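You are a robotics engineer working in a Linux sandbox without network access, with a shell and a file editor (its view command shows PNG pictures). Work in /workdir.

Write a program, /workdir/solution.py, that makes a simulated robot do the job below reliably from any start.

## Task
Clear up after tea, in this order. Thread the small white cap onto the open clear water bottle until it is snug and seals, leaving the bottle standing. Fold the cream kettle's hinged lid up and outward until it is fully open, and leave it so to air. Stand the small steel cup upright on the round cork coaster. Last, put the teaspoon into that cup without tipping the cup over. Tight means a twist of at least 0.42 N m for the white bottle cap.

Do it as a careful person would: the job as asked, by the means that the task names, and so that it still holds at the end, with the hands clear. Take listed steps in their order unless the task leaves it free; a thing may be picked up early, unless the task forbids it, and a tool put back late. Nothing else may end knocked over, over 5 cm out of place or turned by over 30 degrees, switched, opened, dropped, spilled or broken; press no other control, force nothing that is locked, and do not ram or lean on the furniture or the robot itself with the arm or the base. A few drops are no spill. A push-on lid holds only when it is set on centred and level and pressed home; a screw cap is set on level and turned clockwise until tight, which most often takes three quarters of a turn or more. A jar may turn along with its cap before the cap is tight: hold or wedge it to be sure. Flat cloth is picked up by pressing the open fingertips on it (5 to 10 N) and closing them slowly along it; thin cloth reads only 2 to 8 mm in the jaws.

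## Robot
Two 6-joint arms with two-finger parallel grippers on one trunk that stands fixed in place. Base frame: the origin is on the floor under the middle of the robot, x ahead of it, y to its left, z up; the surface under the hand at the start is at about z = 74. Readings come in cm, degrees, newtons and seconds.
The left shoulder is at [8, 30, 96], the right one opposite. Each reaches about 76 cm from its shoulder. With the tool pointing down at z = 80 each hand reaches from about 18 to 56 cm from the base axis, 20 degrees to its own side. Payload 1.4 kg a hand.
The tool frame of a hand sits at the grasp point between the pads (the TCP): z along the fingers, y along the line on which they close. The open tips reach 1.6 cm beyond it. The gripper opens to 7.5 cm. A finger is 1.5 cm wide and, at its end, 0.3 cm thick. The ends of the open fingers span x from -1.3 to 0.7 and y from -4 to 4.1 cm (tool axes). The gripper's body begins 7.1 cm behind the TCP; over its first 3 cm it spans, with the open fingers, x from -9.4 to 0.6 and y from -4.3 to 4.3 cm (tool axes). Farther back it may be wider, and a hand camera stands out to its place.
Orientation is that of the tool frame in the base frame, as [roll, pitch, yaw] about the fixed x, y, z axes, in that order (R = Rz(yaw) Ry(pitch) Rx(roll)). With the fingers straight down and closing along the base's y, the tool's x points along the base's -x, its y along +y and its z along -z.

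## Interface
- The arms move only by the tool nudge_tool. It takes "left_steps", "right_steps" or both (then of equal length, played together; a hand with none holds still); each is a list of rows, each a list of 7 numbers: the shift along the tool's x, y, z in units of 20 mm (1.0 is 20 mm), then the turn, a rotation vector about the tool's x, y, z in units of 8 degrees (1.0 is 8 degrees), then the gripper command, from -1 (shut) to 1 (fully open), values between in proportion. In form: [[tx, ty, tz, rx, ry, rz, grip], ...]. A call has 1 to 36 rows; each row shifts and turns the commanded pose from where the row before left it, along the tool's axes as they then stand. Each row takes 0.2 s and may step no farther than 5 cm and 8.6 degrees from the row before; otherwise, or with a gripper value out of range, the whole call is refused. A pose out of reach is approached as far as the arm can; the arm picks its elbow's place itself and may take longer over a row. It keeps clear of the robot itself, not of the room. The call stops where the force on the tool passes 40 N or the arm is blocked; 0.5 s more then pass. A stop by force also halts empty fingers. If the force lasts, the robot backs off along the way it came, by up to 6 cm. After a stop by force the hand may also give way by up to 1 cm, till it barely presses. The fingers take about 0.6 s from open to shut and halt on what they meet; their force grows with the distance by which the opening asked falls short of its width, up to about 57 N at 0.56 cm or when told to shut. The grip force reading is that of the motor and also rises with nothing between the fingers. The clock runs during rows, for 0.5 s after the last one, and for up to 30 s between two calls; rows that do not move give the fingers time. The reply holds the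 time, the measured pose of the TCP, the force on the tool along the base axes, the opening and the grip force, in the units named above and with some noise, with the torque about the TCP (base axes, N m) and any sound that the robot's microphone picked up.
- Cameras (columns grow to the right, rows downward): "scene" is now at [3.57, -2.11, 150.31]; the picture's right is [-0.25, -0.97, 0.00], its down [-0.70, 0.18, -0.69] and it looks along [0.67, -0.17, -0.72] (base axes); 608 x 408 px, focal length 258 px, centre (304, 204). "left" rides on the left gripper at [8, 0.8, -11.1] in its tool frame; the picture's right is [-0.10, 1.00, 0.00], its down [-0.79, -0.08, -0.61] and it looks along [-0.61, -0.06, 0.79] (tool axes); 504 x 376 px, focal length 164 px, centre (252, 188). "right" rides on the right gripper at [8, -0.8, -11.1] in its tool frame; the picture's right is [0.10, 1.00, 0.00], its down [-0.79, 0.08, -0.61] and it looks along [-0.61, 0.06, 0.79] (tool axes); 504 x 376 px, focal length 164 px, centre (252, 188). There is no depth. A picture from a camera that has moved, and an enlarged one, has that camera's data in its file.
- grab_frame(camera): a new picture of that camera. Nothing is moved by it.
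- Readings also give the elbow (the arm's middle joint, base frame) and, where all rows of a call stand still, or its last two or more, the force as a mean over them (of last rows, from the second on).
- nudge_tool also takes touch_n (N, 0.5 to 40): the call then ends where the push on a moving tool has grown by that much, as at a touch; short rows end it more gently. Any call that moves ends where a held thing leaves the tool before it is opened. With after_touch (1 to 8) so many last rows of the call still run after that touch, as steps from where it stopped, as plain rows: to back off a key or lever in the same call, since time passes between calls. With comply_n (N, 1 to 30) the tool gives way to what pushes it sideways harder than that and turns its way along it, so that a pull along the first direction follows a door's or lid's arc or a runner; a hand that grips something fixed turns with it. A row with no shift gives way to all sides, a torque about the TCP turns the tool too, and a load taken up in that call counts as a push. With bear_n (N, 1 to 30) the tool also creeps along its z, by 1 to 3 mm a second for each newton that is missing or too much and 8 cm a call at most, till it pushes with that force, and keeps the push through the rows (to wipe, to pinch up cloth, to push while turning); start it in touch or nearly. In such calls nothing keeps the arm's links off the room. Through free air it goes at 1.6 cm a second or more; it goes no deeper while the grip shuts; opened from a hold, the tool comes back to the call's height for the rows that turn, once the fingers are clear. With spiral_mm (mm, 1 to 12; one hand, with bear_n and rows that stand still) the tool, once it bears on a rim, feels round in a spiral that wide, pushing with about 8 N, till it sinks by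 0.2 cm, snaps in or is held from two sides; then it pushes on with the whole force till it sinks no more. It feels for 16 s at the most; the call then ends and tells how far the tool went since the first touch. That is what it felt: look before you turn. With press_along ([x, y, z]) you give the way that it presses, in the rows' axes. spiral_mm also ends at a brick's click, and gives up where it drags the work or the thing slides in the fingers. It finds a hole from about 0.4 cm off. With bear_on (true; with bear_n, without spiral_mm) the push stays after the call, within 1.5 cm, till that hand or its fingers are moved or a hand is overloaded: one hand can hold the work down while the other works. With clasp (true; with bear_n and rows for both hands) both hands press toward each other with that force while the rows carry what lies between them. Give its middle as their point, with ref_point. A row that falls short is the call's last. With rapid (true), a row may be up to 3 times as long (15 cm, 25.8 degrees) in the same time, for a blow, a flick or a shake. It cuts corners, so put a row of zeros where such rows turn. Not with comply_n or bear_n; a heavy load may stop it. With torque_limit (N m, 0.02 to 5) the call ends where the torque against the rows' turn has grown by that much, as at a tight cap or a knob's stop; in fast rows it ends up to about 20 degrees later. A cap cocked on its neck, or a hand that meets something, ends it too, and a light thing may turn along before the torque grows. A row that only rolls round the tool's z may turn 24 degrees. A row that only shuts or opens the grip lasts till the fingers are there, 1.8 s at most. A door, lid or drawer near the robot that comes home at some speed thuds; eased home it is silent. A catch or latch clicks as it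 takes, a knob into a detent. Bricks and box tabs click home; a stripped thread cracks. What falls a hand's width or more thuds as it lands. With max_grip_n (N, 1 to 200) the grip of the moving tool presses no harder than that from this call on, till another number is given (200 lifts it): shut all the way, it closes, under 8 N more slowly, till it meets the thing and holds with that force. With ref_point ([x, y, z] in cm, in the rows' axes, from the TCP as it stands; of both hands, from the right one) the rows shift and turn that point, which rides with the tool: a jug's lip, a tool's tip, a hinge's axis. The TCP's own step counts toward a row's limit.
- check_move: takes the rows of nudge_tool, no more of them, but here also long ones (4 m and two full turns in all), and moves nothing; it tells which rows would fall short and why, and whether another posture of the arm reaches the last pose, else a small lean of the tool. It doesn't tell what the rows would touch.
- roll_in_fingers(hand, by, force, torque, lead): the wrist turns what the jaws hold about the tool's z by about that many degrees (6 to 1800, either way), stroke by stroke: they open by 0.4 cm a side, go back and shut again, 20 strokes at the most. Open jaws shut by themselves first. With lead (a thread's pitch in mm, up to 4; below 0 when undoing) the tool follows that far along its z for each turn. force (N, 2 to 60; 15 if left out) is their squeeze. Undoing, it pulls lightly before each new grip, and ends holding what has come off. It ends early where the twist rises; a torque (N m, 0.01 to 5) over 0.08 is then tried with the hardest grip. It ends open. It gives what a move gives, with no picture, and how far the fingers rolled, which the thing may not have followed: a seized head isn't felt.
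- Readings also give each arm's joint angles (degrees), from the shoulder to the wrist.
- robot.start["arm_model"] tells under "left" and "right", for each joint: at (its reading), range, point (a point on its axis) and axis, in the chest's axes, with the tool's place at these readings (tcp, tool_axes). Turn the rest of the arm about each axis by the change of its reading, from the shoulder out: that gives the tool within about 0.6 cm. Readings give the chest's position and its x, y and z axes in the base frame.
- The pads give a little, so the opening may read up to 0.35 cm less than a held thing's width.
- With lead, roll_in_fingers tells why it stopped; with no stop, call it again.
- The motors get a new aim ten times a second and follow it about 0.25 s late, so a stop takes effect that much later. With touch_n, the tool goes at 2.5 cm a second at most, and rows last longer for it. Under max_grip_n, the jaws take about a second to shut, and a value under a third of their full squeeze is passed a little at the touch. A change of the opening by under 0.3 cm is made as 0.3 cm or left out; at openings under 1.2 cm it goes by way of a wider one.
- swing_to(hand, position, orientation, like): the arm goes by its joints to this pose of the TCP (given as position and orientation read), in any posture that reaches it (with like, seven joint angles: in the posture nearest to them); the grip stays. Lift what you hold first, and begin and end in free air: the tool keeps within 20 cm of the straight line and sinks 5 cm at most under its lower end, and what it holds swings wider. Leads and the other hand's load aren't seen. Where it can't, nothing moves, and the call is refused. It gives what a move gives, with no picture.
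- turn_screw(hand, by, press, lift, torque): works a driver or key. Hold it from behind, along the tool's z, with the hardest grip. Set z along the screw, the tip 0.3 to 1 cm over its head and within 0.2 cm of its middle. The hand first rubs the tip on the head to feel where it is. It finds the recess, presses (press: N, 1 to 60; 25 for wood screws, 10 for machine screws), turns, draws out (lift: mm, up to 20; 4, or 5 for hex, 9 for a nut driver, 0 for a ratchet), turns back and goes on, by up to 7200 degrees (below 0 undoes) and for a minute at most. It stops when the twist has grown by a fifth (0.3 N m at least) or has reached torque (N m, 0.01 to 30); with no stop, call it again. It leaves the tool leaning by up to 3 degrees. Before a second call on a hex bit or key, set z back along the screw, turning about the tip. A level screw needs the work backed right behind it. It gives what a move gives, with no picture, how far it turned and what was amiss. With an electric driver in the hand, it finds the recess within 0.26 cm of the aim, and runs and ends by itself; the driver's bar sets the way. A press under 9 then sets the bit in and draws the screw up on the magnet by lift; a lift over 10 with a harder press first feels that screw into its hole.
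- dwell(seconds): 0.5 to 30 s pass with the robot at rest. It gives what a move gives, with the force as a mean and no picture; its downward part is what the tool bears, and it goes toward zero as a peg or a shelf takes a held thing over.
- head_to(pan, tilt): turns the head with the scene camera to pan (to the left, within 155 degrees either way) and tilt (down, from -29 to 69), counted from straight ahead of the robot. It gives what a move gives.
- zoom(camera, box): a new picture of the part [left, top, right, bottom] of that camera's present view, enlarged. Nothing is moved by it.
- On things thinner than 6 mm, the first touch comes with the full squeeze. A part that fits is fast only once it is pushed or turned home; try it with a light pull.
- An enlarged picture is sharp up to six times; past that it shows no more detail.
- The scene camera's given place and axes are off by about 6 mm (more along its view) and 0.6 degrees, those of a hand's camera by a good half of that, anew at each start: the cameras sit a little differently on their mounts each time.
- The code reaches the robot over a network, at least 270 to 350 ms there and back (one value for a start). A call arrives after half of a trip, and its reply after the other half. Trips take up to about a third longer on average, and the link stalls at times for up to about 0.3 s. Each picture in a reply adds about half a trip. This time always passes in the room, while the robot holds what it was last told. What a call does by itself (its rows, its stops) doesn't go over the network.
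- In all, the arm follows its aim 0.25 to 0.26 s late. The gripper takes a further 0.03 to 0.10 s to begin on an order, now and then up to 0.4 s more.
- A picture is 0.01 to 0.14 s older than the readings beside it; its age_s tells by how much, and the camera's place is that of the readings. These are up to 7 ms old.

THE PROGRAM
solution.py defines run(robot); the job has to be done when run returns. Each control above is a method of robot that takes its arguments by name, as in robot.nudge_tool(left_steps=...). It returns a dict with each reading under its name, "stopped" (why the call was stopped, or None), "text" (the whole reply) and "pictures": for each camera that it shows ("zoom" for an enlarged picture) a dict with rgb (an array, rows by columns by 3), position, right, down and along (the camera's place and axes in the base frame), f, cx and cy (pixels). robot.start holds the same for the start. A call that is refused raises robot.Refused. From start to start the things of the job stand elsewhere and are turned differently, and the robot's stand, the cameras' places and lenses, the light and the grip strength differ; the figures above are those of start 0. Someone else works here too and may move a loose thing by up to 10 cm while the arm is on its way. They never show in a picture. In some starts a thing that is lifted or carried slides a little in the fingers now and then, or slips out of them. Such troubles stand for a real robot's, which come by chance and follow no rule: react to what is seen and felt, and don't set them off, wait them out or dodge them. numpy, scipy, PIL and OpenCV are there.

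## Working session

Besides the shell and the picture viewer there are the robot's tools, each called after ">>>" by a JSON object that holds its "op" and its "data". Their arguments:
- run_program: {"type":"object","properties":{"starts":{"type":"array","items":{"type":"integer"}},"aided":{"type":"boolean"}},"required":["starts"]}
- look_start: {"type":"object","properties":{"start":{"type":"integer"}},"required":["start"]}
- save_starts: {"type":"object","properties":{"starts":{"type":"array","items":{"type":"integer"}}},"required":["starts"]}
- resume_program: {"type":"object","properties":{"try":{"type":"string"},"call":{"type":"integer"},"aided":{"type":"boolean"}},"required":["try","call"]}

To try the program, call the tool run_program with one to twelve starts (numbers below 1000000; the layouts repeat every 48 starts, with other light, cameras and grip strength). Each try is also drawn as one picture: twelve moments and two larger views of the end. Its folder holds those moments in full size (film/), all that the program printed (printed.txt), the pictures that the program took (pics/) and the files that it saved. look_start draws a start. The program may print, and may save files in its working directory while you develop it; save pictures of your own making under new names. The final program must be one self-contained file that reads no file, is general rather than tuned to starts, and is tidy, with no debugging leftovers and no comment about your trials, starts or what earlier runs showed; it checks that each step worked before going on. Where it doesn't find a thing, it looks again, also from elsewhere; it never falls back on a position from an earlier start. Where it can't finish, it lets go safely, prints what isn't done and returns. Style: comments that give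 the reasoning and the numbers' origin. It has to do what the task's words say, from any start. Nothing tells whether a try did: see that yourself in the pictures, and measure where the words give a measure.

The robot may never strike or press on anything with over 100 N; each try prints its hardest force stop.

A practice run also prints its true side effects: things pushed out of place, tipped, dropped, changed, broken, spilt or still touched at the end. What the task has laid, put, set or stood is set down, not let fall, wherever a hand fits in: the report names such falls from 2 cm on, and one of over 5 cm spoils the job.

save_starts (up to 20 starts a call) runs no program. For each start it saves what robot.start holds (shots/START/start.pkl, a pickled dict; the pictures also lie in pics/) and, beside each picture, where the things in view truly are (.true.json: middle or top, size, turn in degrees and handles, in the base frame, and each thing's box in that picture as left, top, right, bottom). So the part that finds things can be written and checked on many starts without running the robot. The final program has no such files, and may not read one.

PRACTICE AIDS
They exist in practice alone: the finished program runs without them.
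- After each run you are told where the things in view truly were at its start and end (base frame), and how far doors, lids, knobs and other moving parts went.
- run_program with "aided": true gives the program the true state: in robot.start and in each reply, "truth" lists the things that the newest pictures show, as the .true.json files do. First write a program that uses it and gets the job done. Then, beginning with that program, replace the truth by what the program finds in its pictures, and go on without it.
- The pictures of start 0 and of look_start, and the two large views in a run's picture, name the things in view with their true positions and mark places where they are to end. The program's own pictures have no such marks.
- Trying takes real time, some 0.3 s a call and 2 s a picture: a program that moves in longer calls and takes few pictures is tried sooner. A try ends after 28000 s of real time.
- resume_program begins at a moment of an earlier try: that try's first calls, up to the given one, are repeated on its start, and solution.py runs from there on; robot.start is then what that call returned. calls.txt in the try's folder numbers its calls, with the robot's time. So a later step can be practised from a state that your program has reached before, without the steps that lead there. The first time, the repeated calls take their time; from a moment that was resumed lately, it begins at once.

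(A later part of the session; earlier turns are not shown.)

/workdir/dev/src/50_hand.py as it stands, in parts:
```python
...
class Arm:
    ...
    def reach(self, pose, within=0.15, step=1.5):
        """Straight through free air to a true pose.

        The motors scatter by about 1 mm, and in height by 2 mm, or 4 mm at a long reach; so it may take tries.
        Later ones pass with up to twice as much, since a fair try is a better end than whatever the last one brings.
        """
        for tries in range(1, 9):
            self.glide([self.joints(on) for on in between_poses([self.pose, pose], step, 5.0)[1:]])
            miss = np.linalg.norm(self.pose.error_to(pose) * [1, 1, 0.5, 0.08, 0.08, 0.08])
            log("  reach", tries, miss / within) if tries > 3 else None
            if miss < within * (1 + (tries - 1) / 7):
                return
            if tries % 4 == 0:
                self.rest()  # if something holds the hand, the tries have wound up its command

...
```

```bash
cd /workdir && cat dev/src/75_kettle.py
```

```text
# ---------------------------------------------------------------------------- step 2: the kettle

LID_OPEN = 82.0
RIM = 19.6  # the height of the spout's rim
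LID_PLATE = np.maximum(ring(5.7, 0, -6.2), [-10.5, -9, 0])  # in the lid's frame: a disc with a straight front edge
LOWER_FACE, TIP_TOP = np.array([0.65, 0, 0.3]), np.array([-0.8, 0, 1.6])  # on the shut fingers, in tool axes


def lid_frame(kettle, angle):
    """The lid's frame, with its origin on the hinge."""
    return kettle.pose @ Pose(HINGE, about(1, angle))


def on_knob(kettle, heading, lean, angle=0.0):
    """The grip on the knob at a lid angle. The knob pivots between the pads, so the hand keeps its lean."""
    lid = lid_frame(kettle, angle)
    return placing([-0.5, 0, 0.3], lid.at(KNOB - HINGE + 0.1 * UP), lid.R @ aim(heading, lean) @ about(1, -angle))


def on_spout(kettle, side, heading, lean):
    """Shut fingers that lie across the rim of the spout's left or right wall, clear of the lid."""
    return kettle.pose @ placing(LOWER_FACE, [-6.9, 1.7 * side, RIM], aim(heading, lean))


def under_lid(kettle, side, heading, lean, depth):
    """Shut fingers that reach in over the rim, `depth` past the lid's front edge."""
    return kettle.pose @ placing(TIP_TOP, [-3.6, 2.6 * side, RIM + 2.3] + depth * level(heading), aim(heading, lean))


def on_underside(kettle, heading, lean, angle):
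    """Shut fingertips on the lid's underside at a lid angle; off its middle line, they would swivel the kettle."""
    return placing(TIP_TOP, lid_frame(kettle, angle).at([-7.0, 0, -1.05]), kettle.pose.R @ aim(heading, lean))


def plan_lid(rig):
    """The hand that works the lid, its helper, and a heading and lean for each of their four parts."""
    kettle = rig.things["kettle"]
    arm = min(rig.arms.values(), key=lambda arm: np.linalg.norm(kettle.p - ARM_BASE[arm.hand]))
    helper, side = rig.arms[OTHER[arm.hand]], SIDE[arm.hand]
    far = (np.full((1, 3), 1e3), np.zeros(1))  # stands for another arm that is out of the way

    def choose(who, what, poses, gap, other_arm, liked, costs, least_lean=58):
        """The best heading (counted toward the hand's inner side) and lean; `costs` are per degree from `liked`."""
        inward, lean = grid(range(-20, 76, 5), range(least_lean, 92, 4))
        heading = -SIDE[who.hand] * inward
        way = poses(heading, lean)
        margin = np.min([who.margin(pose, gap=gap, touch=["kettle"], other_arm=other_arm) for pose in way], 0)
        k = best_of(margin, np.abs(np.column_stack([inward, lean]) - liked) @ costs + who.stretch(*way), what)
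        log(what, who.hand, heading[k], lean[k], margin[k].round(2))
        return heading[k], lean[k]

    def lifting(*how):
        return [on_knob(kettle, *how, angle) for angle in (0, 30)]

    def pressing(*how):
        return [on_spout(kettle, -side, *how)]

    def propping(*how):
        return [under_lid(kettle, -side, *how, depth) for depth in (-2, 2)]

    def pushing(*how):
        return [under_lid(kettle, side, *how, 2)] + [on_underside(kettle, *how, angle) for angle in (50, 90)]

    knob = choose(arm, "take the knob", lifting, 5.0, far, (35, 70), (0.02, 0.03))
    shut, raised = (arm.balls(arm.joints(on_knob(kettle, *knob, angle)), gap=2.3) for angle in (0, 28))
    press = choose(helper, "hold the kettle down", pressing, 0.0, shut, (45, 78), (0.01, 0.02))
    prop = choose(helper, "prop the lid", propping, 0.0, raised, (40, 86), (0.01, 0.03))
    push = choose(arm, "push the lid up", pushing, 0.0, far, (25, 82), (0.01, 0.03), least_lean=78)
    return arm, helper, knob, press, prop, push


def tug_lid(arm, helper, knob, spout):
    """Frees the lid from its catch, which may take more than the kettle weighs: the helper holds the kettle down.

    The arm is a soft spring out here, and a steady pull would fling it up when the catch gives.
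    So it tugs, a little harder each time, and falls back to 3 N. True if the lid came up.
    With the kettle's own 15 N, a press of 17 N outweighs any catch; much more would count as a blocked arm.
    """
    q, helper_q = arm.joints(knob), helper.joints(spout)
    height, press = arm.pose.p[2], 0.0

    def press_with(force):
        steps = int(abs(force - press) / 1.5) + 2
        if helper.send([helper.pushing(helper_q, -f * UP) for f in np.linspace(press, force, steps)[1:]]):
            raise Setback("the kettle can't be held down")
        return force

    for pull in np.arange(6, 33, 2.0):
        press = press_with(min(0.8 * pull, 17.0))
        tug = np.r_[np.linspace(3, pull, 5)[1:], np.linspace(pull, 3, 4)[1:]]
        stopped = arm.send([arm.pushing(q, f * UP) for f in tug], rapid=True)
        log("tug", pull, arm.pose.p[2] - height, arm.gap, stopped)
        if stopped or arm.gap < 1.5:
            raise Setback("the knob slipped from the fingers")
        if arm.pose.p[2] > height + 1.8:
            break
    press_with(0.0)
    helper.slide(spout.shifted(0.8 * UP))
    return arm.pose.p[2] > height + 1.0


def lift_lid(rig, arm, helper, knob, press, prop):
    """Lifts the lid by its knob till the helper's fingers fit under it, and leaves it lying on them."""
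    side = SIDE[arm.hand]
    grip = on_knob(rig.things["kettle"], *knob)
    arm.jaws(5.0)
    arm.travel(grip.shifted(UP - 4 * grip.R[:, 2]))
    look_again(rig, "kettle", ["scene"], ways=SHIFTED)  # the hand hides the handle, which shows the turn
    kettle = rig.things["kettle"]
    grip, spout = on_knob(kettle, *knob), on_spout(kettle, -side, *press)
    arm.engaged = True
    arm.reach(grip, step=0.6, within=0.25)
    arm.jaws(0, squeeze=HARDEST)
    if not 1.7 < arm.gap < 2.8:
        raise Setback("the knob isn't between the fingers")
    helper.jaws(0)
    helper.travel(spout.shifted(1.5 * UP - 4 * spout.R[:, 2]))
    helper.engaged = True
    helper.reach(spout.shifted(0.6 * UP), step=0.6, within=0.25)
    if not tug_lid(arm, helper, grip, spout):
        raise Setback("the kettle's lid doesn't give")
    arm.slide(*[on_knob(kettle, *knob, angle) for angle in (20, 24, 28)], step=0.6)
    helper.reach(under_lid(kettle, -side, *prop, -2.5), within=0.3)
    helper.slide(under_lid(kettle, -side, *prop, 2), step=0.6)
    arm.withdraw(5.0)


def see_lid(rig):
    """The lid's angle, by the dark plate that the head sees above a raised lid's hinge; 0 if there is none."""
    kettle = rig.locate("kettle")
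    view = rig.close_up("scene", kettle.pose.at(lathe((8, 18), (8, 32))))
    angles, turns = grid(range(62, 92, 2), range(-14, 15, 2))  # the work may have turned the kettle a little
    scores = []
    for angle, turn in zip(angles, turns):
        lid = lid_frame(kettle, angle).swung(kettle.p, about(2, turn))
        points, normals = outline(view, [lid.at(LID_PLATE)], 0.3)
        inside, outside = (sample(view.tint[..., 2], view.project(points + way * normals)) for way in (-0.3, 0.3))
        scores.append(ramp(outside - inside, 0, 0.6).mean())
    log("lid", angles[np.argmax(scores)], max(scores), tr("kettle", "kettle lid"))
    return angles[np.argmax(scores)] * (max(scores) > 0.55)  # a raised lid scores about 0.9, a shut one 0.3


def open_kettle(rig):
    """One hand lifts the lid by its knob, the other props it, and the first pushes it up from below.

    The hand can't follow the knob all the way: it ends up behind the lid, out of reach. Short of
    about 70 degrees the lid would fall shut again.
    """
    rig.spot("kettle")
    is_shut = see_lid(rig) == 0
    arm, helper, knob, press, prop, push = plan_lid(rig)
    if is_shut:
        lift_lid(rig, arm, helper, knob, press, prop)
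    kettle, side = rig.things["kettle"], SIDE[arm.hand]
    arm.jaws(0)
    (arm.reach if is_shut else arm.travel)(under_lid(kettle, side, *push, -3.5))
    arm.engaged = True
    arm.slide(under_lid(kettle, side, *push, 2), step=0.6)
    if is_shut:
        helper.withdraw()
    kettle.shape = OPEN_KETTLE
    # The 5 degrees past the lid's stop are taken up by the soft joints.
    arm.slide(*[on_underside(kettle, *push, angle) for angle in np.linspace(40, LID_OPEN + 5, 12)], step=0.6)
    arm.withdraw()


def is_open(rig):
    seen_open = see_lid(rig) >= LID_OPEN - 6  # the sight is good to some 3 degrees
    rig.things["kettle"].shape = OPEN_KETTLE if seen_open else KETTLE
    return seen_open
```

```bash
cd /workdir && sed -i 's/            log("  reach", tries, miss \/ within) if tries > 3 else None/            log("  reach", tries, miss \/ within)/' dev/src/50_hand.py && rm -rf dev/src_v14 && cp -r dev/src dev/src_v14 && dev/build.sh final && python3 dev/lint.py && cp solution.py dev/final_v14.py && diff dev/final_v13.py solution.py; grep -n -i "log(\|truth\|start [0-9]\|trial\|earlier run\|open(" solution.py
```

```text
1804 solution.py
undefined []
772c772,773
<         The motors scatter by about 1 mm, and by twice that in height, so it may take tries.
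---
>         The motors scatter by about 1 mm, and in height by 2 mm, or 4 mm at a long reach; so it may take tries.
>         Later ones pass with up to twice as much, since a fair try is a better end than whatever the last one brings.
774c775
<         for _ in range(6):
---
>         for tries in range(1, 9):
776c777,778
<             if np.linalg.norm(self.pose.error_to(pose) * [1, 1, 0.5, 0.08, 0.08, 0.08]) < within:
---
>             miss = np.linalg.norm(self.pose.error_to(pose) * [1, 1, 0.5, 0.08, 0.08, 0.08])
>             if miss < within * (1 + (tries - 1) / 7):
778c780,781
<         self.rest()  # if something holds the hand, the tries have wound up its command
---
>             if tries % 4 == 0:
>                 self.rest()  # if something holds the hand, the tries have wound up its command
1371,1375c1374,1380
<     def sweep(start, end, step):
<         return arm.joints(on_cap(rig, np.linspace(start, end, int(abs(end - start) / step) + 2), lean))[1:]
< 
<     arm.glide(sweep(heading_of(arm.pose.R), start, 6))
<     arm.reach(on_cap(rig, start, lean))
---
>     def sweep(start, end, step, up=0.0):
>         headings = np.linspace(start, end, int(abs(end - start) / step) + 2)
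>         return arm.joints(on_cap(rig, headings, lean).shifted(up * UP))
> 
>     # The open hand goes back a little higher: a moving arm may sag by 1 cm, onto the bottle's shoulder.
>     arm.glide(sweep(heading_of(arm.pose.R), start, 6, up=1.2))
>     arm.reach(on_cap(rig, start, lean).shifted(0.15 * UP))  # coming down, the joints run that much over
1384c1389
<         if arm.follow(sweep(heading, heading + piece, 3), push=push):
---
>         if arm.follow(sweep(heading, heading + piece, 3)[1:], push=push):
260:        log = np.log(cv2.GaussianBlur(self.rgb.astype(np.float32), (0, 0), 0.7) + 6)
342:    light = sample(np.log(view.rgb[..., :2].sum(-1, dtype=np.float32) + 10), pixels)
1607:def is_open(rig):
```

>>> {"op": "run_program", "data": {"starts": [180,133,134,135,136,137]}}

```text
start 180: the program ran to its end; ended at 521 s after 332 calls; force stops 0; side effects: none; picture: runs/067_start180/film.png
truly, at the start (base frame, cm): water bottle middle [61.5, 13.0, 82.9], turned 178.0 degrees; kettle lid middle [71.2, -4.9, 93.9], turned to -0.0 degrees (shut 0.0, open 82.0); steel cup middle [48.6, -28.6, 76.6], turned -6.0 degrees; coaster middle [45.4, 2.6, 74.3], turned 135.0 degrees; teaspoon middle [40.4, -16.6, 74.7], turned -100.0 degrees; white bottle cap middle [60.9, 21.0, 74.8], turned -180.0 degrees; battery middle [60.5, -51.0, 74.5], turned 90.0 degrees; battery middle [63.0, -51.0, 74.5], turned -100.0 degrees; used battery box middle [58.0, -60.5, 76.2], turned -180.0 degrees; wipe pack lid middle [74.5, 41.5, 79.0], turned to -0.0 degrees (shut 0.0, open 150.0); wet wipe pack middle [74.5, 41.5, 76.6], turned 112.0 degrees; drying cloth middle [77.9, -37.2, 74.1], its own corners [[88.5, -21.3, 74.2], [62.9, -26.3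, 74.5], [67.7, -52.2, 74.1], [93.2, -47.1, 74.3]], 100% lying open; kettle switch middle [76.4, -14.7, 76.2], turned to -0.0 degrees (shut 0.0, open 14.0); kettle middle [74.0, -5.0, 83.8], turned 0.0 degrees
truly, at the end (base frame, cm): water bottle middle [61.4, 13.3, 82.9], turned 177.0 degrees; kettle lid middle [76.3, -5.1, 99.6], turned to 81.8 degrees (shut 0.0, open 82.0); steel cup middle [44.9, 2.4, 77.2], turned -4.0 degrees; coaster middle [45.4, 2.6, 74.3], turned 135.0 degrees; teaspoon middle [45.5, 5.3, 79.5], turned -106.0 degrees; white bottle cap middle [61.4, 13.3, 91.3], turned -174.0 degrees; battery middle [60.5, -51.0, 74.5], turned 90.0 degrees; used battery box middle [58.0, -60.5, 76.2], turned -180.0 degrees; battery middle [63.0, -51.0, 74.5], turned -100.0 degrees
truly, parts that move: kettle lid turns from 0 (shut) to 82 (open) degrees: -0 at the start, -0 to 82 on the way, 81.8 at the end; wipe pack lid turns from 0 (shut) to 150 (open) degrees: -0 at the start, -0 to -0 on the way, -0 at the end; kettle switch turns from 0 (shut) to 14 (open) degrees: -0 at the start, -0 to -0 on the way, 0 at the end
All is done.

start 133: the program ran to its end; ended at 486 s after 317 calls; force stops 0; side effects: none; picture: runs/067_start133/film.png
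truly, at the start (base frame, cm): water bottle middle [45.4, 11.7, 82.9], turned -89.0 degrees; kettle lid middle [61.3, -6.1, 93.9], turned to -0.0 degrees (shut 0.0, open 82.0); steel cup middle [39.9, -26.0, 76.6], turned 166.0 degrees; coaster middle [44.0, -5.9, 74.3], turned 135.0 degrees; teaspoon middle [30.6, -7.5, 74.7], turned -108.0 degrees; white bottle cap middle [51.0, 19.8, 74.8], turned -180.0 degrees; kettle switch middle [66.5, -15.9, 76.2], turned to -0.0 degrees (shut 0.0, open 14.0); used battery box middle [58.0, -55.5, 76.2], turned -180.0 degrees; kettle middle [64.1, -6.2, 83.8], turned 0.0 degrees; wipe pack lid middle [74.5, 46.5, 79.0], turned to -0.0 degrees (shut 0.0, open 150.0); wet wipe pack middle [74.5, 46.5, 76.6], turned 112.0 degrees; drying cloth middle [77.9, -32.2, 74.1], its own corners [[88.5, -16.3, 74.2], [62.9, -21.3, 74.5], [67.7, -47.2, 74.1], [93.2, -42.1, 74.3]], 100% lying open
truly, at the end (base frame, cm): water bottle middle [45.6, 12.0, 82.9], turned -90.0 degrees; kettle lid middle [66.0, -5.8, 99.6], turned to 81.8 degrees (shut 0.0, open 82.0); steel cup middle [43.7, -5.6, 77.2], turned -164.0 degrees; coaster middle [44.0, -5.9, 74.3], turned 135.0 degrees; teaspoon middle [44.6, -2.9, 79.4], turned -108.0 degrees; white bottle cap middle [45.6, 12.0, 91.3], turned -142.0 degrees; battery middle [60.5, -46.0, 74.5], turned 90.0 degrees; used battery box middle [58.0, -55.5, 76.2], turned -180.0 degrees; battery middle [63.0, -46.0, 74.5], turned -100.0 degrees
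truly, parts that move: kettle lid turns from 0 (shut) to 82 (open) degrees: -0 at the start, -0 to 82 on the way, 81.8 at the end; kettle switch turns from 0 (shut) to 14 (open) degrees: -0 at the start, -0 to -0 on the way, 0 at the end; wipe pack lid turns from 0 (shut) to 150 (open) degrees: -0 at the start, -0 to -0 on the way, -0 at the end
Setback: the spoon isn't where it was.
All is done.

start 134: the program ran to its end; ended at 472 s after 296 calls; force stops 0; side effects: none; picture: runs/067_start134/film.png
truly, at the start (base frame, cm): water bottle middle [34.7, 21.3, 82.9], turned 30.0 degrees; kettle lid middle [57.8, -4.9, 93.9], turned to -0.0 degrees (shut 0.0, open 82.0); steel cup middle [43.3, -21.8, 76.6], turned 21.0 degrees; coaster middle [40.3, 7.2, 74.3], turned 11.0 degrees; teaspoon middle [33.2, -12.7, 74.7], turned 105.0 degrees; white bottle cap middle [47.5, 21.0, 74.8], turned -180.0 degrees; kettle switch middle [63.0, -14.7, 76.2], turned to -0.0 degrees (shut 0.0, open 14.0); battery middle [60.5, -51.0, 74.5], turned 90.0 degrees; kettle middle [60.6, -5.0, 83.8], turned 0.0 degrees; used battery box middle [58.0, -60.5, 76.2], turned -180.0 degrees; wipe pack lid middle [74.5, 41.5, 79.0], turned to -0.0 degrees (shut 0.0, open 150.0); wet wipe pack middle [74.5, 41.5, 76.6], turned 112.0 degrees; drying cloth middle [77.9, -37.2, 74.1], its own corners [[88.5, -21.3, 74.2], [62.9, -26.3, 74.5], [67.7, -52.2, 74.1], [93.2, -47.1, 74.3]], 100% lying open
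truly, at the end (base frame, cm): water bottle middle [34.7, 21.3, 82.9], turned 29.0 degrees; kettle lid middle [62.7, -4.8, 99.6], turned to 81.8 degrees (shut 0.0, open 82.0); steel cup middle [40.1, 6.8, 77.2], turned 22.0 degrees; coaster middle [40.3, 7.2, 74.3], turned 11.0 degrees; teaspoon middle [43.0, 6.7, 79.4], turned -179.0 degrees; white bottle cap middle [34.7, 21.3, 91.3], turned -143.0 degrees; battery middle [60.5, -51.0, 74.5], turned 90.0 degrees; used battery box middle [58.0, -60.5, 76.2], turned -180.0 degrees
truly, parts that move: kettle lid turns from 0 (shut) to 82 (open) degrees: -0 at the start, -0 to 82 on the way, 81.8 at the end; kettle switch turns from 0 (shut) to 14 (open) degrees: -0 at the start, -0 to -0 on the way, 0 at the end; wipe pack lid turns from 0 (shut) to 150 (open) degrees: -0 at the start, -0 to -0 on the way, -0 at the end
All is done.

start 135: the program ran to its end; ended at 534 s after 371 calls; force stops 0; side effects: none; picture: runs/067_start135/film.png
truly, at the start (base frame, cm): water bottle middle [50.6, 6.1, 82.9], turned 33.0 degrees; kettle lid middle [61.5, -9.9, 93.9], turned to -0.0 degrees (shut 0.0, open 82.0); steel cup middle [38.6, -31.8, 76.6], turned 133.0 degrees; coaster middle [43.4, -6.5, 74.3], turned -110.0 degrees; teaspoon middle [28.2, -16.5, 74.7], turned 126.0 degrees; white bottle cap middle [51.2, 16.0, 74.8], turned -180.0 degrees; kettle switch middle [66.7, -19.7, 76.2], turned to -0.0 degrees (shut 0.0, open 14.0); wipe pack lid middle [69.5, 36.5, 79.0], turned to -0.0 degrees (shut 0.0, open 150.0); kettle middle [64.3, -10.0, 83.8], turned 0.0 degrees; wet wipe pack middle [69.5, 36.5, 76.6], turned 112.0 degrees; battery middle [55.5, -56.0, 74.5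], turned 90.0 degrees; battery middle [58.0, -56.0, 74.5], turned -100.0 degrees; drying cloth middle [72.9, -42.2, 74.1], its own corners [[83.5, -26.3, 74.2], [57.9, -31.3, 74.5], [62.7, -57.2, 74.1], [88.2, -52.1, 74.3]], 100% lying open; used battery box middle [53.0, -65.5, 76.2], turned -180.0 degrees
truly, at the end (base frame, cm): water bottle middle [50.6, 6.2, 82.9], turned 34.0 degrees; kettle lid middle [66.4, -9.8, 99.6], turned to 81.8 degrees (shut 0.0, open 82.0); steel cup middle [43.2, -6.5, 77.2], turned 135.0 degrees; coaster middle [43.4, -6.5, 74.3], turned -110.0 degrees; teaspoon middle [45.2, -8.6, 79.4], turned 132.0 degrees; white bottle cap middle [50.6, 6.2, 91.3], turned 160.0 degrees; battery middle [55.5, -56.0, 74.5], turned 90.0 degrees; battery middle [58.0, -56.0, 74.5], turned -100.0 degrees; used battery box middle [53.0, -65.5, 76.2], turned -180.0 degrees
truly, parts that move: kettle lid turns from 0 (shut) to 82 (open) degrees: -0 at the start, -0 to 82 on the way, 81.8 at the end; kettle switch turns from 0 (shut) to 14 (open) degrees: -0 at the start, -0 to -0 on the way, 0 at the end; wipe pack lid turns from 0 (shut) to 150 (open) degrees: -0 at the start, -0 to -0 on the way, -0 at the end
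Setback: the cup isn't where it was.
Setback: the spoon slipped out of the fingers.
All is done.

start 136: the program ran to its end; ended at 503 s after 324 calls; force stops 0; side effects: none; picture: runs/067_start136/film.png
truly, at the start (base frame, cm): water bottle middle [37.3, 11.7, 82.9], turned 165.0 degrees; kettle lid middle [61.7, -9.9, 93.9], turned to -0.0 degrees (shut 0.0, open 82.0); steel cup middle [53.6, -36.6, 76.6], turned -75.0 degrees; coaster middle [44.1, -6.8, 74.3], turned -121.0 degrees; teaspoon middle [34.4, -10.0, 74.7], turned -90.0 degrees; white bottle cap middle [51.4, 16.0, 74.8], turned -180.0 degrees; kettle switch middle [66.9, -19.7, 76.2], turned to -0.0 degrees (shut 0.0, open 14.0); kettle middle [64.5, -10.0, 83.8], turned 0.0 degrees; battery middle [65.5, -56.0, 74.5], turned 90.0 degrees; battery middle [68.0, -56.0, 74.5], turned -100.0 degrees; wipe pack lid middle [79.5, 36.5, 79.0], turned to -0.0 degrees (shut 0.0, open 150.0); wet wipe pack middle [79.5, 36.5, 76.6], turned 112.0 degrees; used battery box middle [63.0, -65.5, 76.2], turned -180.0 degrees
truly, at the end (base frame, cm): water bottle middle [37.6, 11.8, 82.9], turned 166.0 degrees; kettle lid middle [66.6, -9.9, 99.6], turned to 81.8 degrees (shut 0.0, open 82.0); steel cup middle [42.8, -6.7, 77.2], turned -57.0 degrees; coaster middle [44.1, -6.8, 74.3], turned -121.0 degrees; teaspoon middle [43.7, -3.9, 79.4], turned -107.0 degrees; white bottle cap middle [37.6, 11.8, 91.3], turned 134.0 degrees
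truly, parts that move: kettle lid turns from 0 (shut) to 82 (open) degrees: -0 at the start, -0 to 82 on the way, 81.8 at the end; kettle switch turns from 0 (shut) to 14 (open) degrees: -0 at the start, -0 to -0 on the way, 0 at the end; wipe pack lid turns from 0 (shut) to 150 (open) degrees: -0 at the start, -0 to -0 on the way, -0 at the end
Setback: the spoon isn't between the fingers.
All is done.

start 137: the program ran to its end; ended at 528 s after 337 calls; force stops 0; side effects: none; picture: runs/067_start137/film.png
truly, at the start (base frame, cm): water bottle middle [49.9, 6.2, 82.9], turned 21.0 degrees; kettle lid middle [69.0, -4.9, 93.9], turned to -0.0 degrees (shut 0.0, open 82.0); steel cup middle [55.5, -31.2, 76.6], turned 63.0 degrees; coaster middle [46.0, -6.3, 74.3], turned 83.0 degrees; teaspoon middle [31.8, 0.7, 74.7], turned -129.0 degrees; white bottle cap middle [58.7, 21.0, 74.8], turned -180.0 degrees; battery middle [60.5, -51.0, 74.5], turned 90.0 degrees; battery middle [63.0, -51.0, 74.5], turned -100.0 degrees; used battery box middle [58.0, -60.5, 76.2], turned -180.0 degrees; wipe pack lid middle [74.5, 41.5, 79.0], turned to -0.0 degrees (shut 0.0, open 150.0); wet wipe pack middle [74.5, 41.5, 76.6], turned 112.0 degrees; kettle switch middle [74.2, -14.7, 76.2], turned to -0.0 degrees (shut 0.0, open 14.0); kettle middle [71.8, -5.0, 83.8], turned 0.0 degrees; drying cloth middle [77.9, -37.2, 74.1], its own corners [[88.5, -21.3, 74.2], [62.9, -26.3, 74.5], [67.7, -52.2, 74.1], [93.2, -47.1, 74.3]], 100% lying open
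truly, at the end (base frame, cm): water bottle middle [50.0, 6.6, 82.9], turned 18.0 degrees; kettle lid middle [73.8, -4.7, 99.6], turned to 81.8 degrees (shut 0.0, open 82.0); steel cup middle [46.0, -6.3, 77.2], turned 63.0 degrees; coaster middle [46.0, -6.3, 74.3], turned 83.0 degrees; teaspoon middle [48.4, -4.7, 79.4], turned -139.0 degrees; white bottle cap middle [50.0, 6.6, 91.3], turned 120.0 degrees; battery middle [60.5, -51.0, 74.5], turned 90.0 degrees; used battery box middle [58.0, -60.5, 76.2], turned -180.0 degrees; battery middle [63.0, -51.0, 74.5], turned -100.0 degrees
truly, parts that move: kettle lid turns from 0 (shut) to 82 (open) degrees: -0 at the start, -0 to 82 on the way, 81.8 at the end; wipe pack lid turns from 0 (shut) to 150 (open) degrees: -0 at the start, -0 to -0 on the way, -0 at the end; kettle switch turns from 0 (shut) to 14 (open) degrees: -0 at the start, -0 to -0 on the way, 0 at the end
Setback: the spoon isn't where it was.
All is done.
```

```bash
cd /workdir && grep -n -A12 "spoon plan right 180.0 0.0 -105.0 0.47" runs/056_start40/log.txt | cut -c1-200; grep -n -B3 -A24 "^cup plan" runs/056_start40/log.txt | cut -c1-200; tail -130 runs/067_start136/calls.txt | cut -c1-110 | grep -n "max_grip\|dwell"; sed -n 1,60p dev/src/40_things.py
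```

```text
306:spoon plan right 180.0 0.0 -105.0 0.47
307-  #309 455.9 r n=1 [ 26.67 -38.12  97.01] F [2.0, -0.7, 1.5] T [0.01, -0.04, 0.03] g 3.0 0.0  
308-  #310 461.8 r n=25 [35.22 -6.87 81.69] F [-3.8, -3.2, 1.0] T [-0.05, -0.04, -0.05] g 3.0 0.1  
309-again spoon right [35.13 -9.88 74.  ] [ 35.18 -10.01  74.  ] 0.98 1.0 teaspoon:[34.4, -10.0, 74.7] y-90.0 t5
310-  #313 464.2 r n=3 [34.92 -7.24 78.17] F [0.7, -0.1, 1.8] T [0.0, 0.04, -0.04] g 3.0 0.0  
311-  #314 465.2 r n=1 [35.15 -7.24 78.23] F [-3.6, -2.6, 0.4] T [0.01, -0.05, -0.06] g 3.0 0.0  
312-again spoon right [ 35.18 -10.01  74.  ] [ 35.18 -10.02  74.  ] 0.98 1.0 teaspoon:[34.4, -10.0, 74.7] y-90.0 t5
313-  #317 468.0 r n=5 [35.03 -7.15 75.7 ] F [-0.8, -0.5, 1.8] T [-0.03, 0.1, 0.02] g 3.0 0.1  
314-  #318 470.2 r n=1 [34.99 -7.21 75.59] F [-1.1, -1.4, 0.9] T [0.07, -0.06, 0.02] g 0.67 45.8 {'max_grip_n': 25} 
315-  #319 471.8 r n=4 [34.89 -7.37 78.47] F [-0.4, 0.0, -3.0] T [0.07, -0.04, 0.01] g 0.67 45.6  
316-in hand spoon 0.67 [np.float64(0.95), np.float64(0.97)] 0.67 [-0.05  0.06  0.14  0.   -2.05  0.  ] [ 34.83 -10.14  76.76] teaspoon:[34.0, -10.2, 77.6] y-90.0 t1
317-  #321 475.0 r n=9 [46.05 -0.48 89.43] F [-4.0, -1.1, 0.2] T [-0.1, -0.02, -0.02] g 0.67 45.9  
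318-again cup right [44.25 -6.59 74.6 ] [44.18 -6.56 74.6 ] 1.0 0.25 steel cup:[43.3, -6.8, 77.2] y-58.0 t0
241-spot spoon scene [35.14 -9.86 74.  ] 0.91 1.0 teaspoon:[34.4, -10.0, 74.7] y-90.0 t0
242-lid 82.0 0.88 kettle:[64.5, -10.0, 83.8] y0.0 t0 kettle lid:[66.6, -10.0, 99.6] yNone tNone
243-STEP stand the cup on the coaster
244:cup plan right 30.0 0.0 1.0 15.0 2.85
245-  #245 376.4 r n=1 [ 26.72 -37.88  97.04] F [-0.6, 0.3, -1.9] T [0.03, -0.04, -0.01] g 3.0 0.1  
246-  #246 379.8 r n=13 [ 52.57 -33.89  84.88] F [-10.7, -0.5, 0.0] T [0.04, 0.02, 0.0] g 3.0 0.1  
247-  #247 380.8 r n=1 [ 51.98 -33.86  84.45] F [-5.0, 0.1, 1.0] T [0.07, 0.04, 0.04] g 3.0 0.0  
248-again cup right [ 54.86 -36.67  74.  ] [ 54.66 -36.71  74.  ] 0.82 0.85 steel cup:[53.6, -36.6, 76.6] y-75.0 t0
249-  #250 383.1 r n=2 [ 51.96 -34.11  80.86] F [9.6, 0.2, -0.2] T [0.01, 0.05, 0.08] g 3.0 0.1  
250-  #251 384.1 r n=1 [ 51.98 -33.93  81.03] F [-1.2, -0.5, -0.7] T [0.05, -0.03, 0.06] g 3.0 0.1  
251-again cup right [ 54.66 -36.71  74.  ] [ 54.78 -36.63  74.  ] 0.99 0.79 steel cup:[53.6, -36.6, 76.6] y-75.0 t0
252-  #254 386.9 r n=5 [ 52.32 -33.88  78.89] F [3.5, -0.2, 0.9] T [-0.01, 0.06, 0.03] g 3.0 0.0  
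253-  #255 387.9 r n=1 [ 52.18 -34.09  78.64] F [3.6, 0.1, 1.9] T [0.02, 0.08, 0.03] g 3.0 0.0  
254-  #256 389.1 r n=1 [ 52.2  -33.89  78.78] F [-12.3, -0.7, 2.3] T [0.05, -0.1, -0.06] g 3.0 0.0  
255-  #257 392.0 r n=1 [ 52.28 -34.04  78.89] F [-4.8, -0.1, 1.3] T [-0.08, -0.16, -0.02] g 0.5 27.1 {'max_grip_n': 25} 
256-  #258 393.6 r n=4 [ 52.11 -33.99  81.46] F [-0.1, -1.0, -3.2] T [-0.05, -0.02, 0.01] g 0.5 26.6  
257-in hand cup 0.5 [np.float64(1.0), np.float64(1.0)] 0.56 [-0.68  0.18  0.4   0.   -2.22 -0.  ] [ 55.19 -36.31  76.14] steel cup:[53.5, -36.2, 79.1] y-72.0 t2
258-  #260 399.0 r n=19 [41.67 -4.96 83.  ] F [-2.2, -3.4, 0.1] T [-0.04, 0.03, 0.03] g 0.48 25.3  
259-again coaster right [44.97 -6.57 74.  ] [44.91 -6.66 74.  ] 1.0 0.53 coaster:[44.1, -6.8, 74.3] y-121.0 t0
260-in hand cup 0.48 [np.float64(0.94), np.float64(0.96)] 0.57 [ 0.25  0.01  0.03  0.    1.39 -0.  ] [44.97 -6.7  77.69] steel cup:[43.6, -6.9, 80.7] y-58.0 t6
261-  #264 401.6 r n=2 [41.38 -4.92 80.52] F [6.6, 5.4, -1.2] T [-0.02, 0.06, -0.02] g 0.48 25.8  
262-  #265 402.6 r n=1 [41.46 -5.13 80.91] F [5.9, 5.0, -1.7] T [-0.03, 0.06, 0.01] g 0.48 25.3  
263-  #266 404.4 r n=5 [41.5  -4.84 79.77] F [0.4, 0.6, 1.5] T [0.0, 0.07, 0.06] g 0.48 25.9  
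264-  #267 405.6 r n=1 [41.6  -4.75 79.67] F [5.7, 4.5, -0.7] T [-0.02, 0.07, -0.03] g 0.48 26.0  
265-  #268 406.8 r n=1 [41.57 -4.74 79.61] F [0.7, 0.4, 0.1] T [0.05, 0.02, -0.03] g 2.86 0.0  
266-  #269 408.9 r n=7 [41.11 -4.39 86.61] F [1.5, 0.3, -2.9] T [0.02, 0.02, 0.08] g 2.86 0.1  
267-spot cup right [44.22 -6.64 74.6 ] 1.0 0.89 steel cup:[43.3, -6.8, 77.2] y-58.0 t0
268-  #272 415.0 r n=21 [ 27.41 -38.14  96.97] F [5.4, -0.4, 2.8] T [-0.1, -0.04, -0.07] g 2.86 0.1  
86:280 445.1 s dwell


# ---------------------------------------------------------------------------- things

def ring(radius, z, x=0.0, length=None):
    """Points round a level circle, or round an ellipse with the half `length` along x."""
    return level(np.arange(0, 360, 7.5)) * [length or radius, radius, 0] + [x, 0, z]


def lathe(*profile):
    return np.vstack([ring(radius, z) for radius, z in profile])


def mirrored(*points):
    return np.vstack([points, np.array(points) * [1, -1, 1]])


class Shape:
    """A thing's look in its own frame (origin under its middle, x along its heading).

    Its outline is that of convex `pieces`; `posts` (x, radius, height) cover it as an obstacle.
    It is searched for by the `colour` that lies `inset` inside the outline of its `mark`.
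    """

    def __init__(self, colour, pieces, posts, mark=None, inset=0.5, is_round=True, any_edge=False):
        self.colour, self.pieces, self.posts = colour, pieces, posts
        self.mark, self.inset, self.is_round, self.any_edge = mark or pieces, inset, is_round, any_edge


# All sizes were measured in calibrated close-ups.
BOTTLE_HEIGHT, CAP_HEIGHT, CUP_HEIGHT, COASTER_HEIGHT = 17.9, 1.7, 5.2, 0.6
CUP_RADIUS, COASTER_RADIUS = 3.9, 5.0
NECK = lathe((2.0, 15.2), (1.95, BOTTLE_HEIGHT))
BOTTLE = Shape("clear", [lathe((3.15, 0), (3.47, 0.8), (3.52, 12.8), (3.24, 14.0), (2.64, 15.2)), NECK],
               [(0, 3.45, 14.5), (0, 2.2, BOTTLE_HEIGHT + 0.4)])
CAP_SEAT = 16.95  # the height of the cap's lower edge on the start of the thread; tight, it is 0.5 lower
CAPPED_BOTTLE = Shape("clear", BOTTLE.pieces + [lathe((2.18, CAP_SEAT - 0.5), (2.18, CAP_SEAT + 1.2))], BOTTLE.posts)
CAP = Shape("white", [lathe((2.18, 0), (2.18, CAP_HEIGHT))], [(0, 2.2, CAP_HEIGHT)])
COASTER = Shape("cork", [lathe((COASTER_RADIUS, 0), (COASTER_RADIUS, COASTER_HEIGHT))],
                [(0, COASTER_RADIUS, COASTER_HEIGHT)])
# The cup's outer wall mirrors what it stands on, so only its rim and inside show.
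CUP = Shape("grey", [ring(CUP_RADIUS, CUP_HEIGHT)], [(0, CUP_RADIUS, CUP_HEIGHT)])
SPOON = Shape("other", [mirrored([-7, 0.3, 0.3], [-6.6, 0.47, 0.3], [-4, 0.42, 0.6]),
                        mirrored([-4, 0.42, 0.6], [2.4, 0.22, 1.2]), ring(1.45, 1.2, 4.65, 2.35)],
              [(-5.5, 1.5, 0.8), (-2.5, 1.5, 1.2), (0.5, 1.5, 1.4), (4.6, 2.4, 1.4)], inset=0.25, is_round=False)
# The kettle heads from its spout to its handle, which is a tube round the given (x, z). Its outline
# runs along its black foot, not the table. Once open, the lid stands before the handle.
KNOB, HINGE = np.array([-1.25, 0, 22.3]), np.array([6.25, 0, 19.9])
HANDLE = np.vstack([lathe((0.4, -1.1), (0.9, -0.7), (1.18, 0), (0.9, 0.7), (0.4, 1.1)) + [x, 0, z]
                    for x, z in ((6.5, 18.5), (9.9, 18.5), (11.7, 17.4), (12.4, 15), (12.6, 7), (11.5, 5.3), (8, 4.4))])
KETTLE = Shape("lid", [lathe((8.0, 1.65), (7.95, 3.0), (6.0, 20.2)), HANDLE],
               [(0, 8.0, 6), (0, 7.5, 13), (0, 6.7, 21), (-6.3, 2.4, 20), (KNOB[0], 1.4, 23.1), (10, 4.0, 20)],
               mark=[ring(6.0, 20.0), mirrored([-8.2, 0.5, 19.6], [-4.5, 3.9, 19.6]), HANDLE[HANDLE[:, 2] > 16]],
               is_round=False, any_edge=True)
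OPEN_KETTLE = Shape("lid", [lathe((8.0, 1.65), (7.95, 3.0), (6.0, 19.4))], KETTLE.posts + [(6.0, 6.0, 31.5)],
                    any_edge=True)
KETTLE_BODY = Shape("other", KETTLE.pieces[:1], KETTLE.posts[:3], inset=1.0, any_edge=True)

# What is searched for. The kettle's dark top shows its turn, but is too like other things to show its place.
SHAPES = {"kettle": KETTLE_BODY, "bottle": BOTTLE, "coaster": COASTER, "cup": CUP, "spoon": SPOON, "cap": CAP}
```

View /workdir/runs/067_start136/film.png

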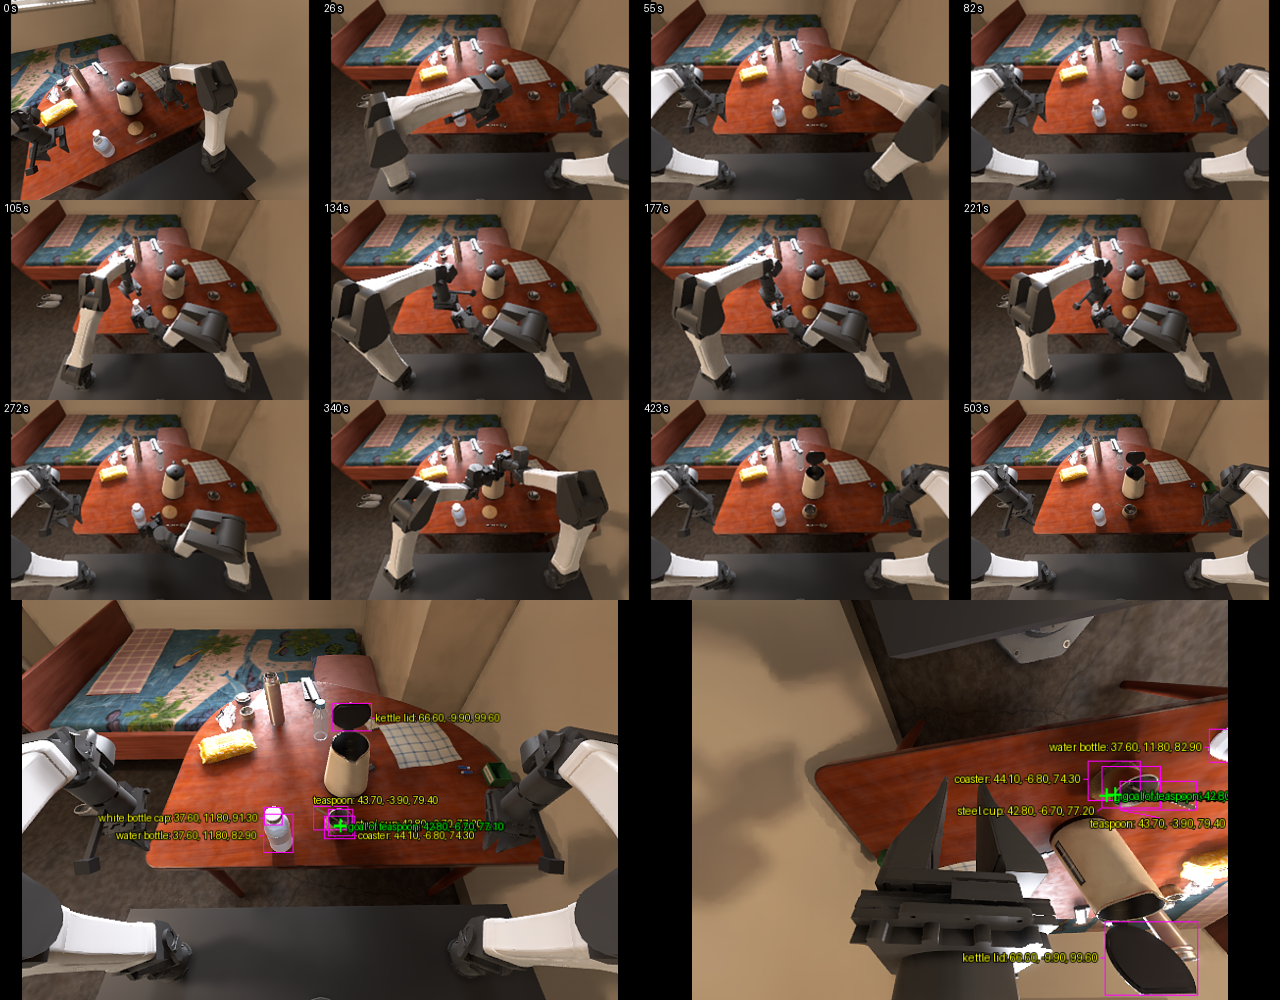

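```bash
cd /workdir && cmp solution.py dev/final_v14.py && echo same && python3 dev/lint.py && ls runs | tail -12 && cat dev/src/80_cup.py
```

```text
same
undefined []
065_start36
065_start84
066_start165
066_start18
066_start26
066_start5
067_start133
067_start134
067_start135
067_start136
067_start137
067_start180


# ---------------------------------------------------------------------------- step 3: the cup

WALL_RADIUS, WALL_FLARE = 3.55, 5.0  # of the cup's wall, 2 cm under its rim
THIN = (0.25, 1.3)  # the opening reads 0.5 to 0.75 on the cup's wall and on the spoon's handle


def on_wall(place, heading, lean, side):
    """The grip on the left or right wall of a cup that stands at `place`; the jaws don't span the whole cup.

    They reach 2.2 cm down the wall. So that the cup doesn't swing round, the middle of all that touches it
    has to lie at its side: that is 0.6 cm before the ends of upright pads, and 0.4 cm behind those of leaning ones.
    """
    aside = WALL_RADIUS * side[:, None] * level(heading + 90)
    ahead = (ramp(lean, 0, 30) - 0.6)[:, None] * level(heading)
    return pinch(place + aside + ahead + (CUP_HEIGHT - 2.2) * UP, heading, lean, -side * WALL_FLARE)


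def plan_cup(rig):
    """The arm and its grip on the cup, and the turn to give the cup on its way to the coaster."""
    cup, goal = rig.things["cup"].p, rig.things["coaster"].p + COASTER_HEIGHT * UP
    heading, lean, side, turn = grid(range(-120, 121, 15), range(0, 46, 5), (-1, 1), range(-90, 91, 15))
    grips, ends = on_wall(cup, heading, lean, side), on_wall(goal, heading + turn, lean, side)
    arms = list(rig.arms.values())
    margin = np.array([np.min([arm.margin(poses.shifted(up * UP), gap=3.0, but=["cup"])
                               for poses in (grips, ends) for up in (0, 6)], 0) for arm in arms])
    cost = np.array([arm.stretch(grips, ends) for arm in arms]) + 0.03 * lean + 0.003 * (np.abs(turn) + np.abs(heading))
    which, k = np.unravel_index(best_of(margin, cost, "take the cup to the coaster"), margin.shape)
    log("cup plan", arms[which].hand, heading[k], lean[k], side[k], turn[k], margin[which, k])
    return arms[which], grips[k], turn[k]


def stand_cup(rig):
    """Carries the cup by its wall, a few centimetres over the table, and sets it on the coaster's middle."""
    has_spoon = is_in_cup(rig)  # if the cup is pushed off later on, the handle is in the way and rides along
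    arm, grip, turn = plan_cup(rig)
    take(rig, arm, "cup", grip, 3.0, THIN, squeeze=25)
    if has_spoon:
        del rig.things["spoon"]
    goal = Pose(rig.things["coaster"].p + COASTER_HEIGHT * UP, about(2, turn) @ arm.load.home.R)
    arm.travel((goal @ arm.load.held.inverse()).shifted(3 * UP))
    goal = goal.shifted(look_again(rig, "coaster", [arm.hand, "scene"]).p)
    see_load(rig, arm)
    set_down(rig, arm, goal)
    rig.spot("cup", arm.hand)


def is_on_coaster(rig):
    """The cup's rim is seen level, and its foot (3.1 in radius) lies well within the coaster (5.0)."""
    return np.linalg.norm((rig.locate("cup").p - rig.locate("coaster").p)[:2]) < 1.5


# ---------------------------------------------------------------------------- step 4: the spoon

SPOON_GRIP, SPOON_TIP = np.array([-3.2, 0, 0.1]), np.array([7.0, 0, 1.2])
SPOON_SLOPE = 44.0  # a little steeper than it comes to rest, from the bottom's corner over the rim
# At rest it slopes by 40 degrees, and only its handle shows. The origin is under the middle of the cup.
SPOON_AT_REST = placing([0, 0, 0.7], [-2.95, 0, 4.85], about(1, 40))
SPOON_HANDLE = [SPOON.pieces[0], mirrored([-4, 0.42, 0.6], [-0.8, 0.32, 0.9])]
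LEANING_SPOON = Shape("other", [SPOON_AT_REST.at(piece) for piece in SPOON_HANDLE],
                      [(-5.0, 1.5, 7.5), (-7.5, 1.5, 9.6)], is_round=False, any_edge=True)


def in_cup(cup, heading):
    """The spoon in the cup, bowl first, 1 cm short of resting there.

    It must not touch while it is held: by its edges, it would snap round in the pads and kick the cup.
    """
    return placing(SPOON_TIP, cup.p + 2.0 * level(heading) + 1.4 * UP, about(2, heading) @ about(1, SPOON_SLOPE))


def handle_room(rig, heading):
    """The room for the handle's end, which comes down 9.5 cm from the cup's middle, and for the head's sight of it."""
    end = rig.things["cup"].p + 9.5 * (UP - level(heading))
    to_head = rig.whole["scene"].pose.p - end
    posts = [post for thing in rig.things.values() for post in thing.posts()]
    return np.min([gap_to_posts(end + share * to_head, posts) for share in np.linspace(0, 0.25, 6)], 0) - 1.0


def plan_spoon(rig):
    """The arm and its grip across the spoon's handle, and the heading that the spoon gets in the cup."""
    spoon, cup = rig.locate("spoon"), rig.things["cup"]
    about_face, lean, heading = grid((0, 180), range(-40, 46, 5), range(-180, 180, 15))
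    on_handle = pinch(SPOON_GRIP, about_face, lean)
    grips, ends = spoon.pose @ on_handle, in_cup(cup, heading) @ on_handle
    arms = list(rig.arms.values())
    margin = np.array([np.min([arm.margin(poses.shifted(up * UP), gap=3.0, but=["spoon"], touch=["table", touched])
                               for poses, touched in ((grips, "coaster"), (ends, "cup")) for up in (0, 6)], 0)
                       for arm in arms])
    margin = np.minimum(margin, handle_room(rig, heading))
    cost = np.array([arm.stretch(grips, ends) + 0.003 * np.abs(arm.joints(grips) - arm.joints(ends)).max(-1)
                     for arm in arms]) + 0.03 * np.abs(lean)
    which, k = np.unravel_index(best_of(margin, cost, "take the spoon to the cup"), margin.shape)
    log("spoon plan", arms[which].hand, about_face[k], lean[k], heading[k], margin[which, k])
    return arms[which], grips[k], heading[k]


def put_spoon(rig):
    """Lowers the spoon over the middle of the cup and lays it against the rim, so that it has no way to fall."""
    arm, grip, heading = plan_spoon(rig)
    take(rig, arm, "spoon", grip, 3.0, THIN, squeeze=25)
    back = 2 * UP - 1.5 * level(heading)
    arm.travel((in_cup(rig.things["cup"], heading) @ arm.load.held.inverse()).shifted(back + 4 * UP))
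    look_again(rig, "cup", [arm.hand, "scene"])
    see_load(rig, arm)
    end = in_cup(rig.things["cup"], heading) @ arm.load.held.inverse()
    arm.reach(end.shifted(back), step=0.8, within=0.2)
    arm.slide(end, step=0.3)
    arm.withdraw(2.5)
    rig.things["spoon"] = Thing(LEANING_SPOON, Pose(rig.things["cup"].p, about(2, heading)))


def is_in_cup(rig):
    """The spoon's handle is seen leaning out over the cup's rim, on whichever side."""
    cup, spoon = rig.locate("cup"), rig.things.get("spoon")
    if rig.is_known("spoon") and spoon.shape is SPOON and spoon.shown > 0.8:
        return False
    view = rig.close_up("scene", cup.pose.at(lathe((9, 4), (9, 11))))

    def score(handle):
        points, normals = outline(view, handle.pieces(), 0.25)
        return handle.fit * sample(view.colours["other"], view.project(points - 0.25 * normals)).mean()

    guesses = [Thing(LEANING_SPOON, Pose(cup.p, about(2, heading))) for heading in range(0, 360, 5)]
    handle = max((guess.fitted(view, np.diag([0.8, 0.8, 0.3, 3, 3, 10]), 0.6) for guess in guesses), key=score)
    log("handle", bearing(handle.pose.R[:, 0]), score(handle), handle.shown, tr("teaspoon"))
    is_seen = score(handle) > 0.83  # a handle scores about 0.95, other edges up to 0.75
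    if is_seen:
        rig.things["spoon"] = handle
    elif spoon and spoon.shape is LEANING_SPOON:
        del rig.things["spoon"]
    return is_seen
```

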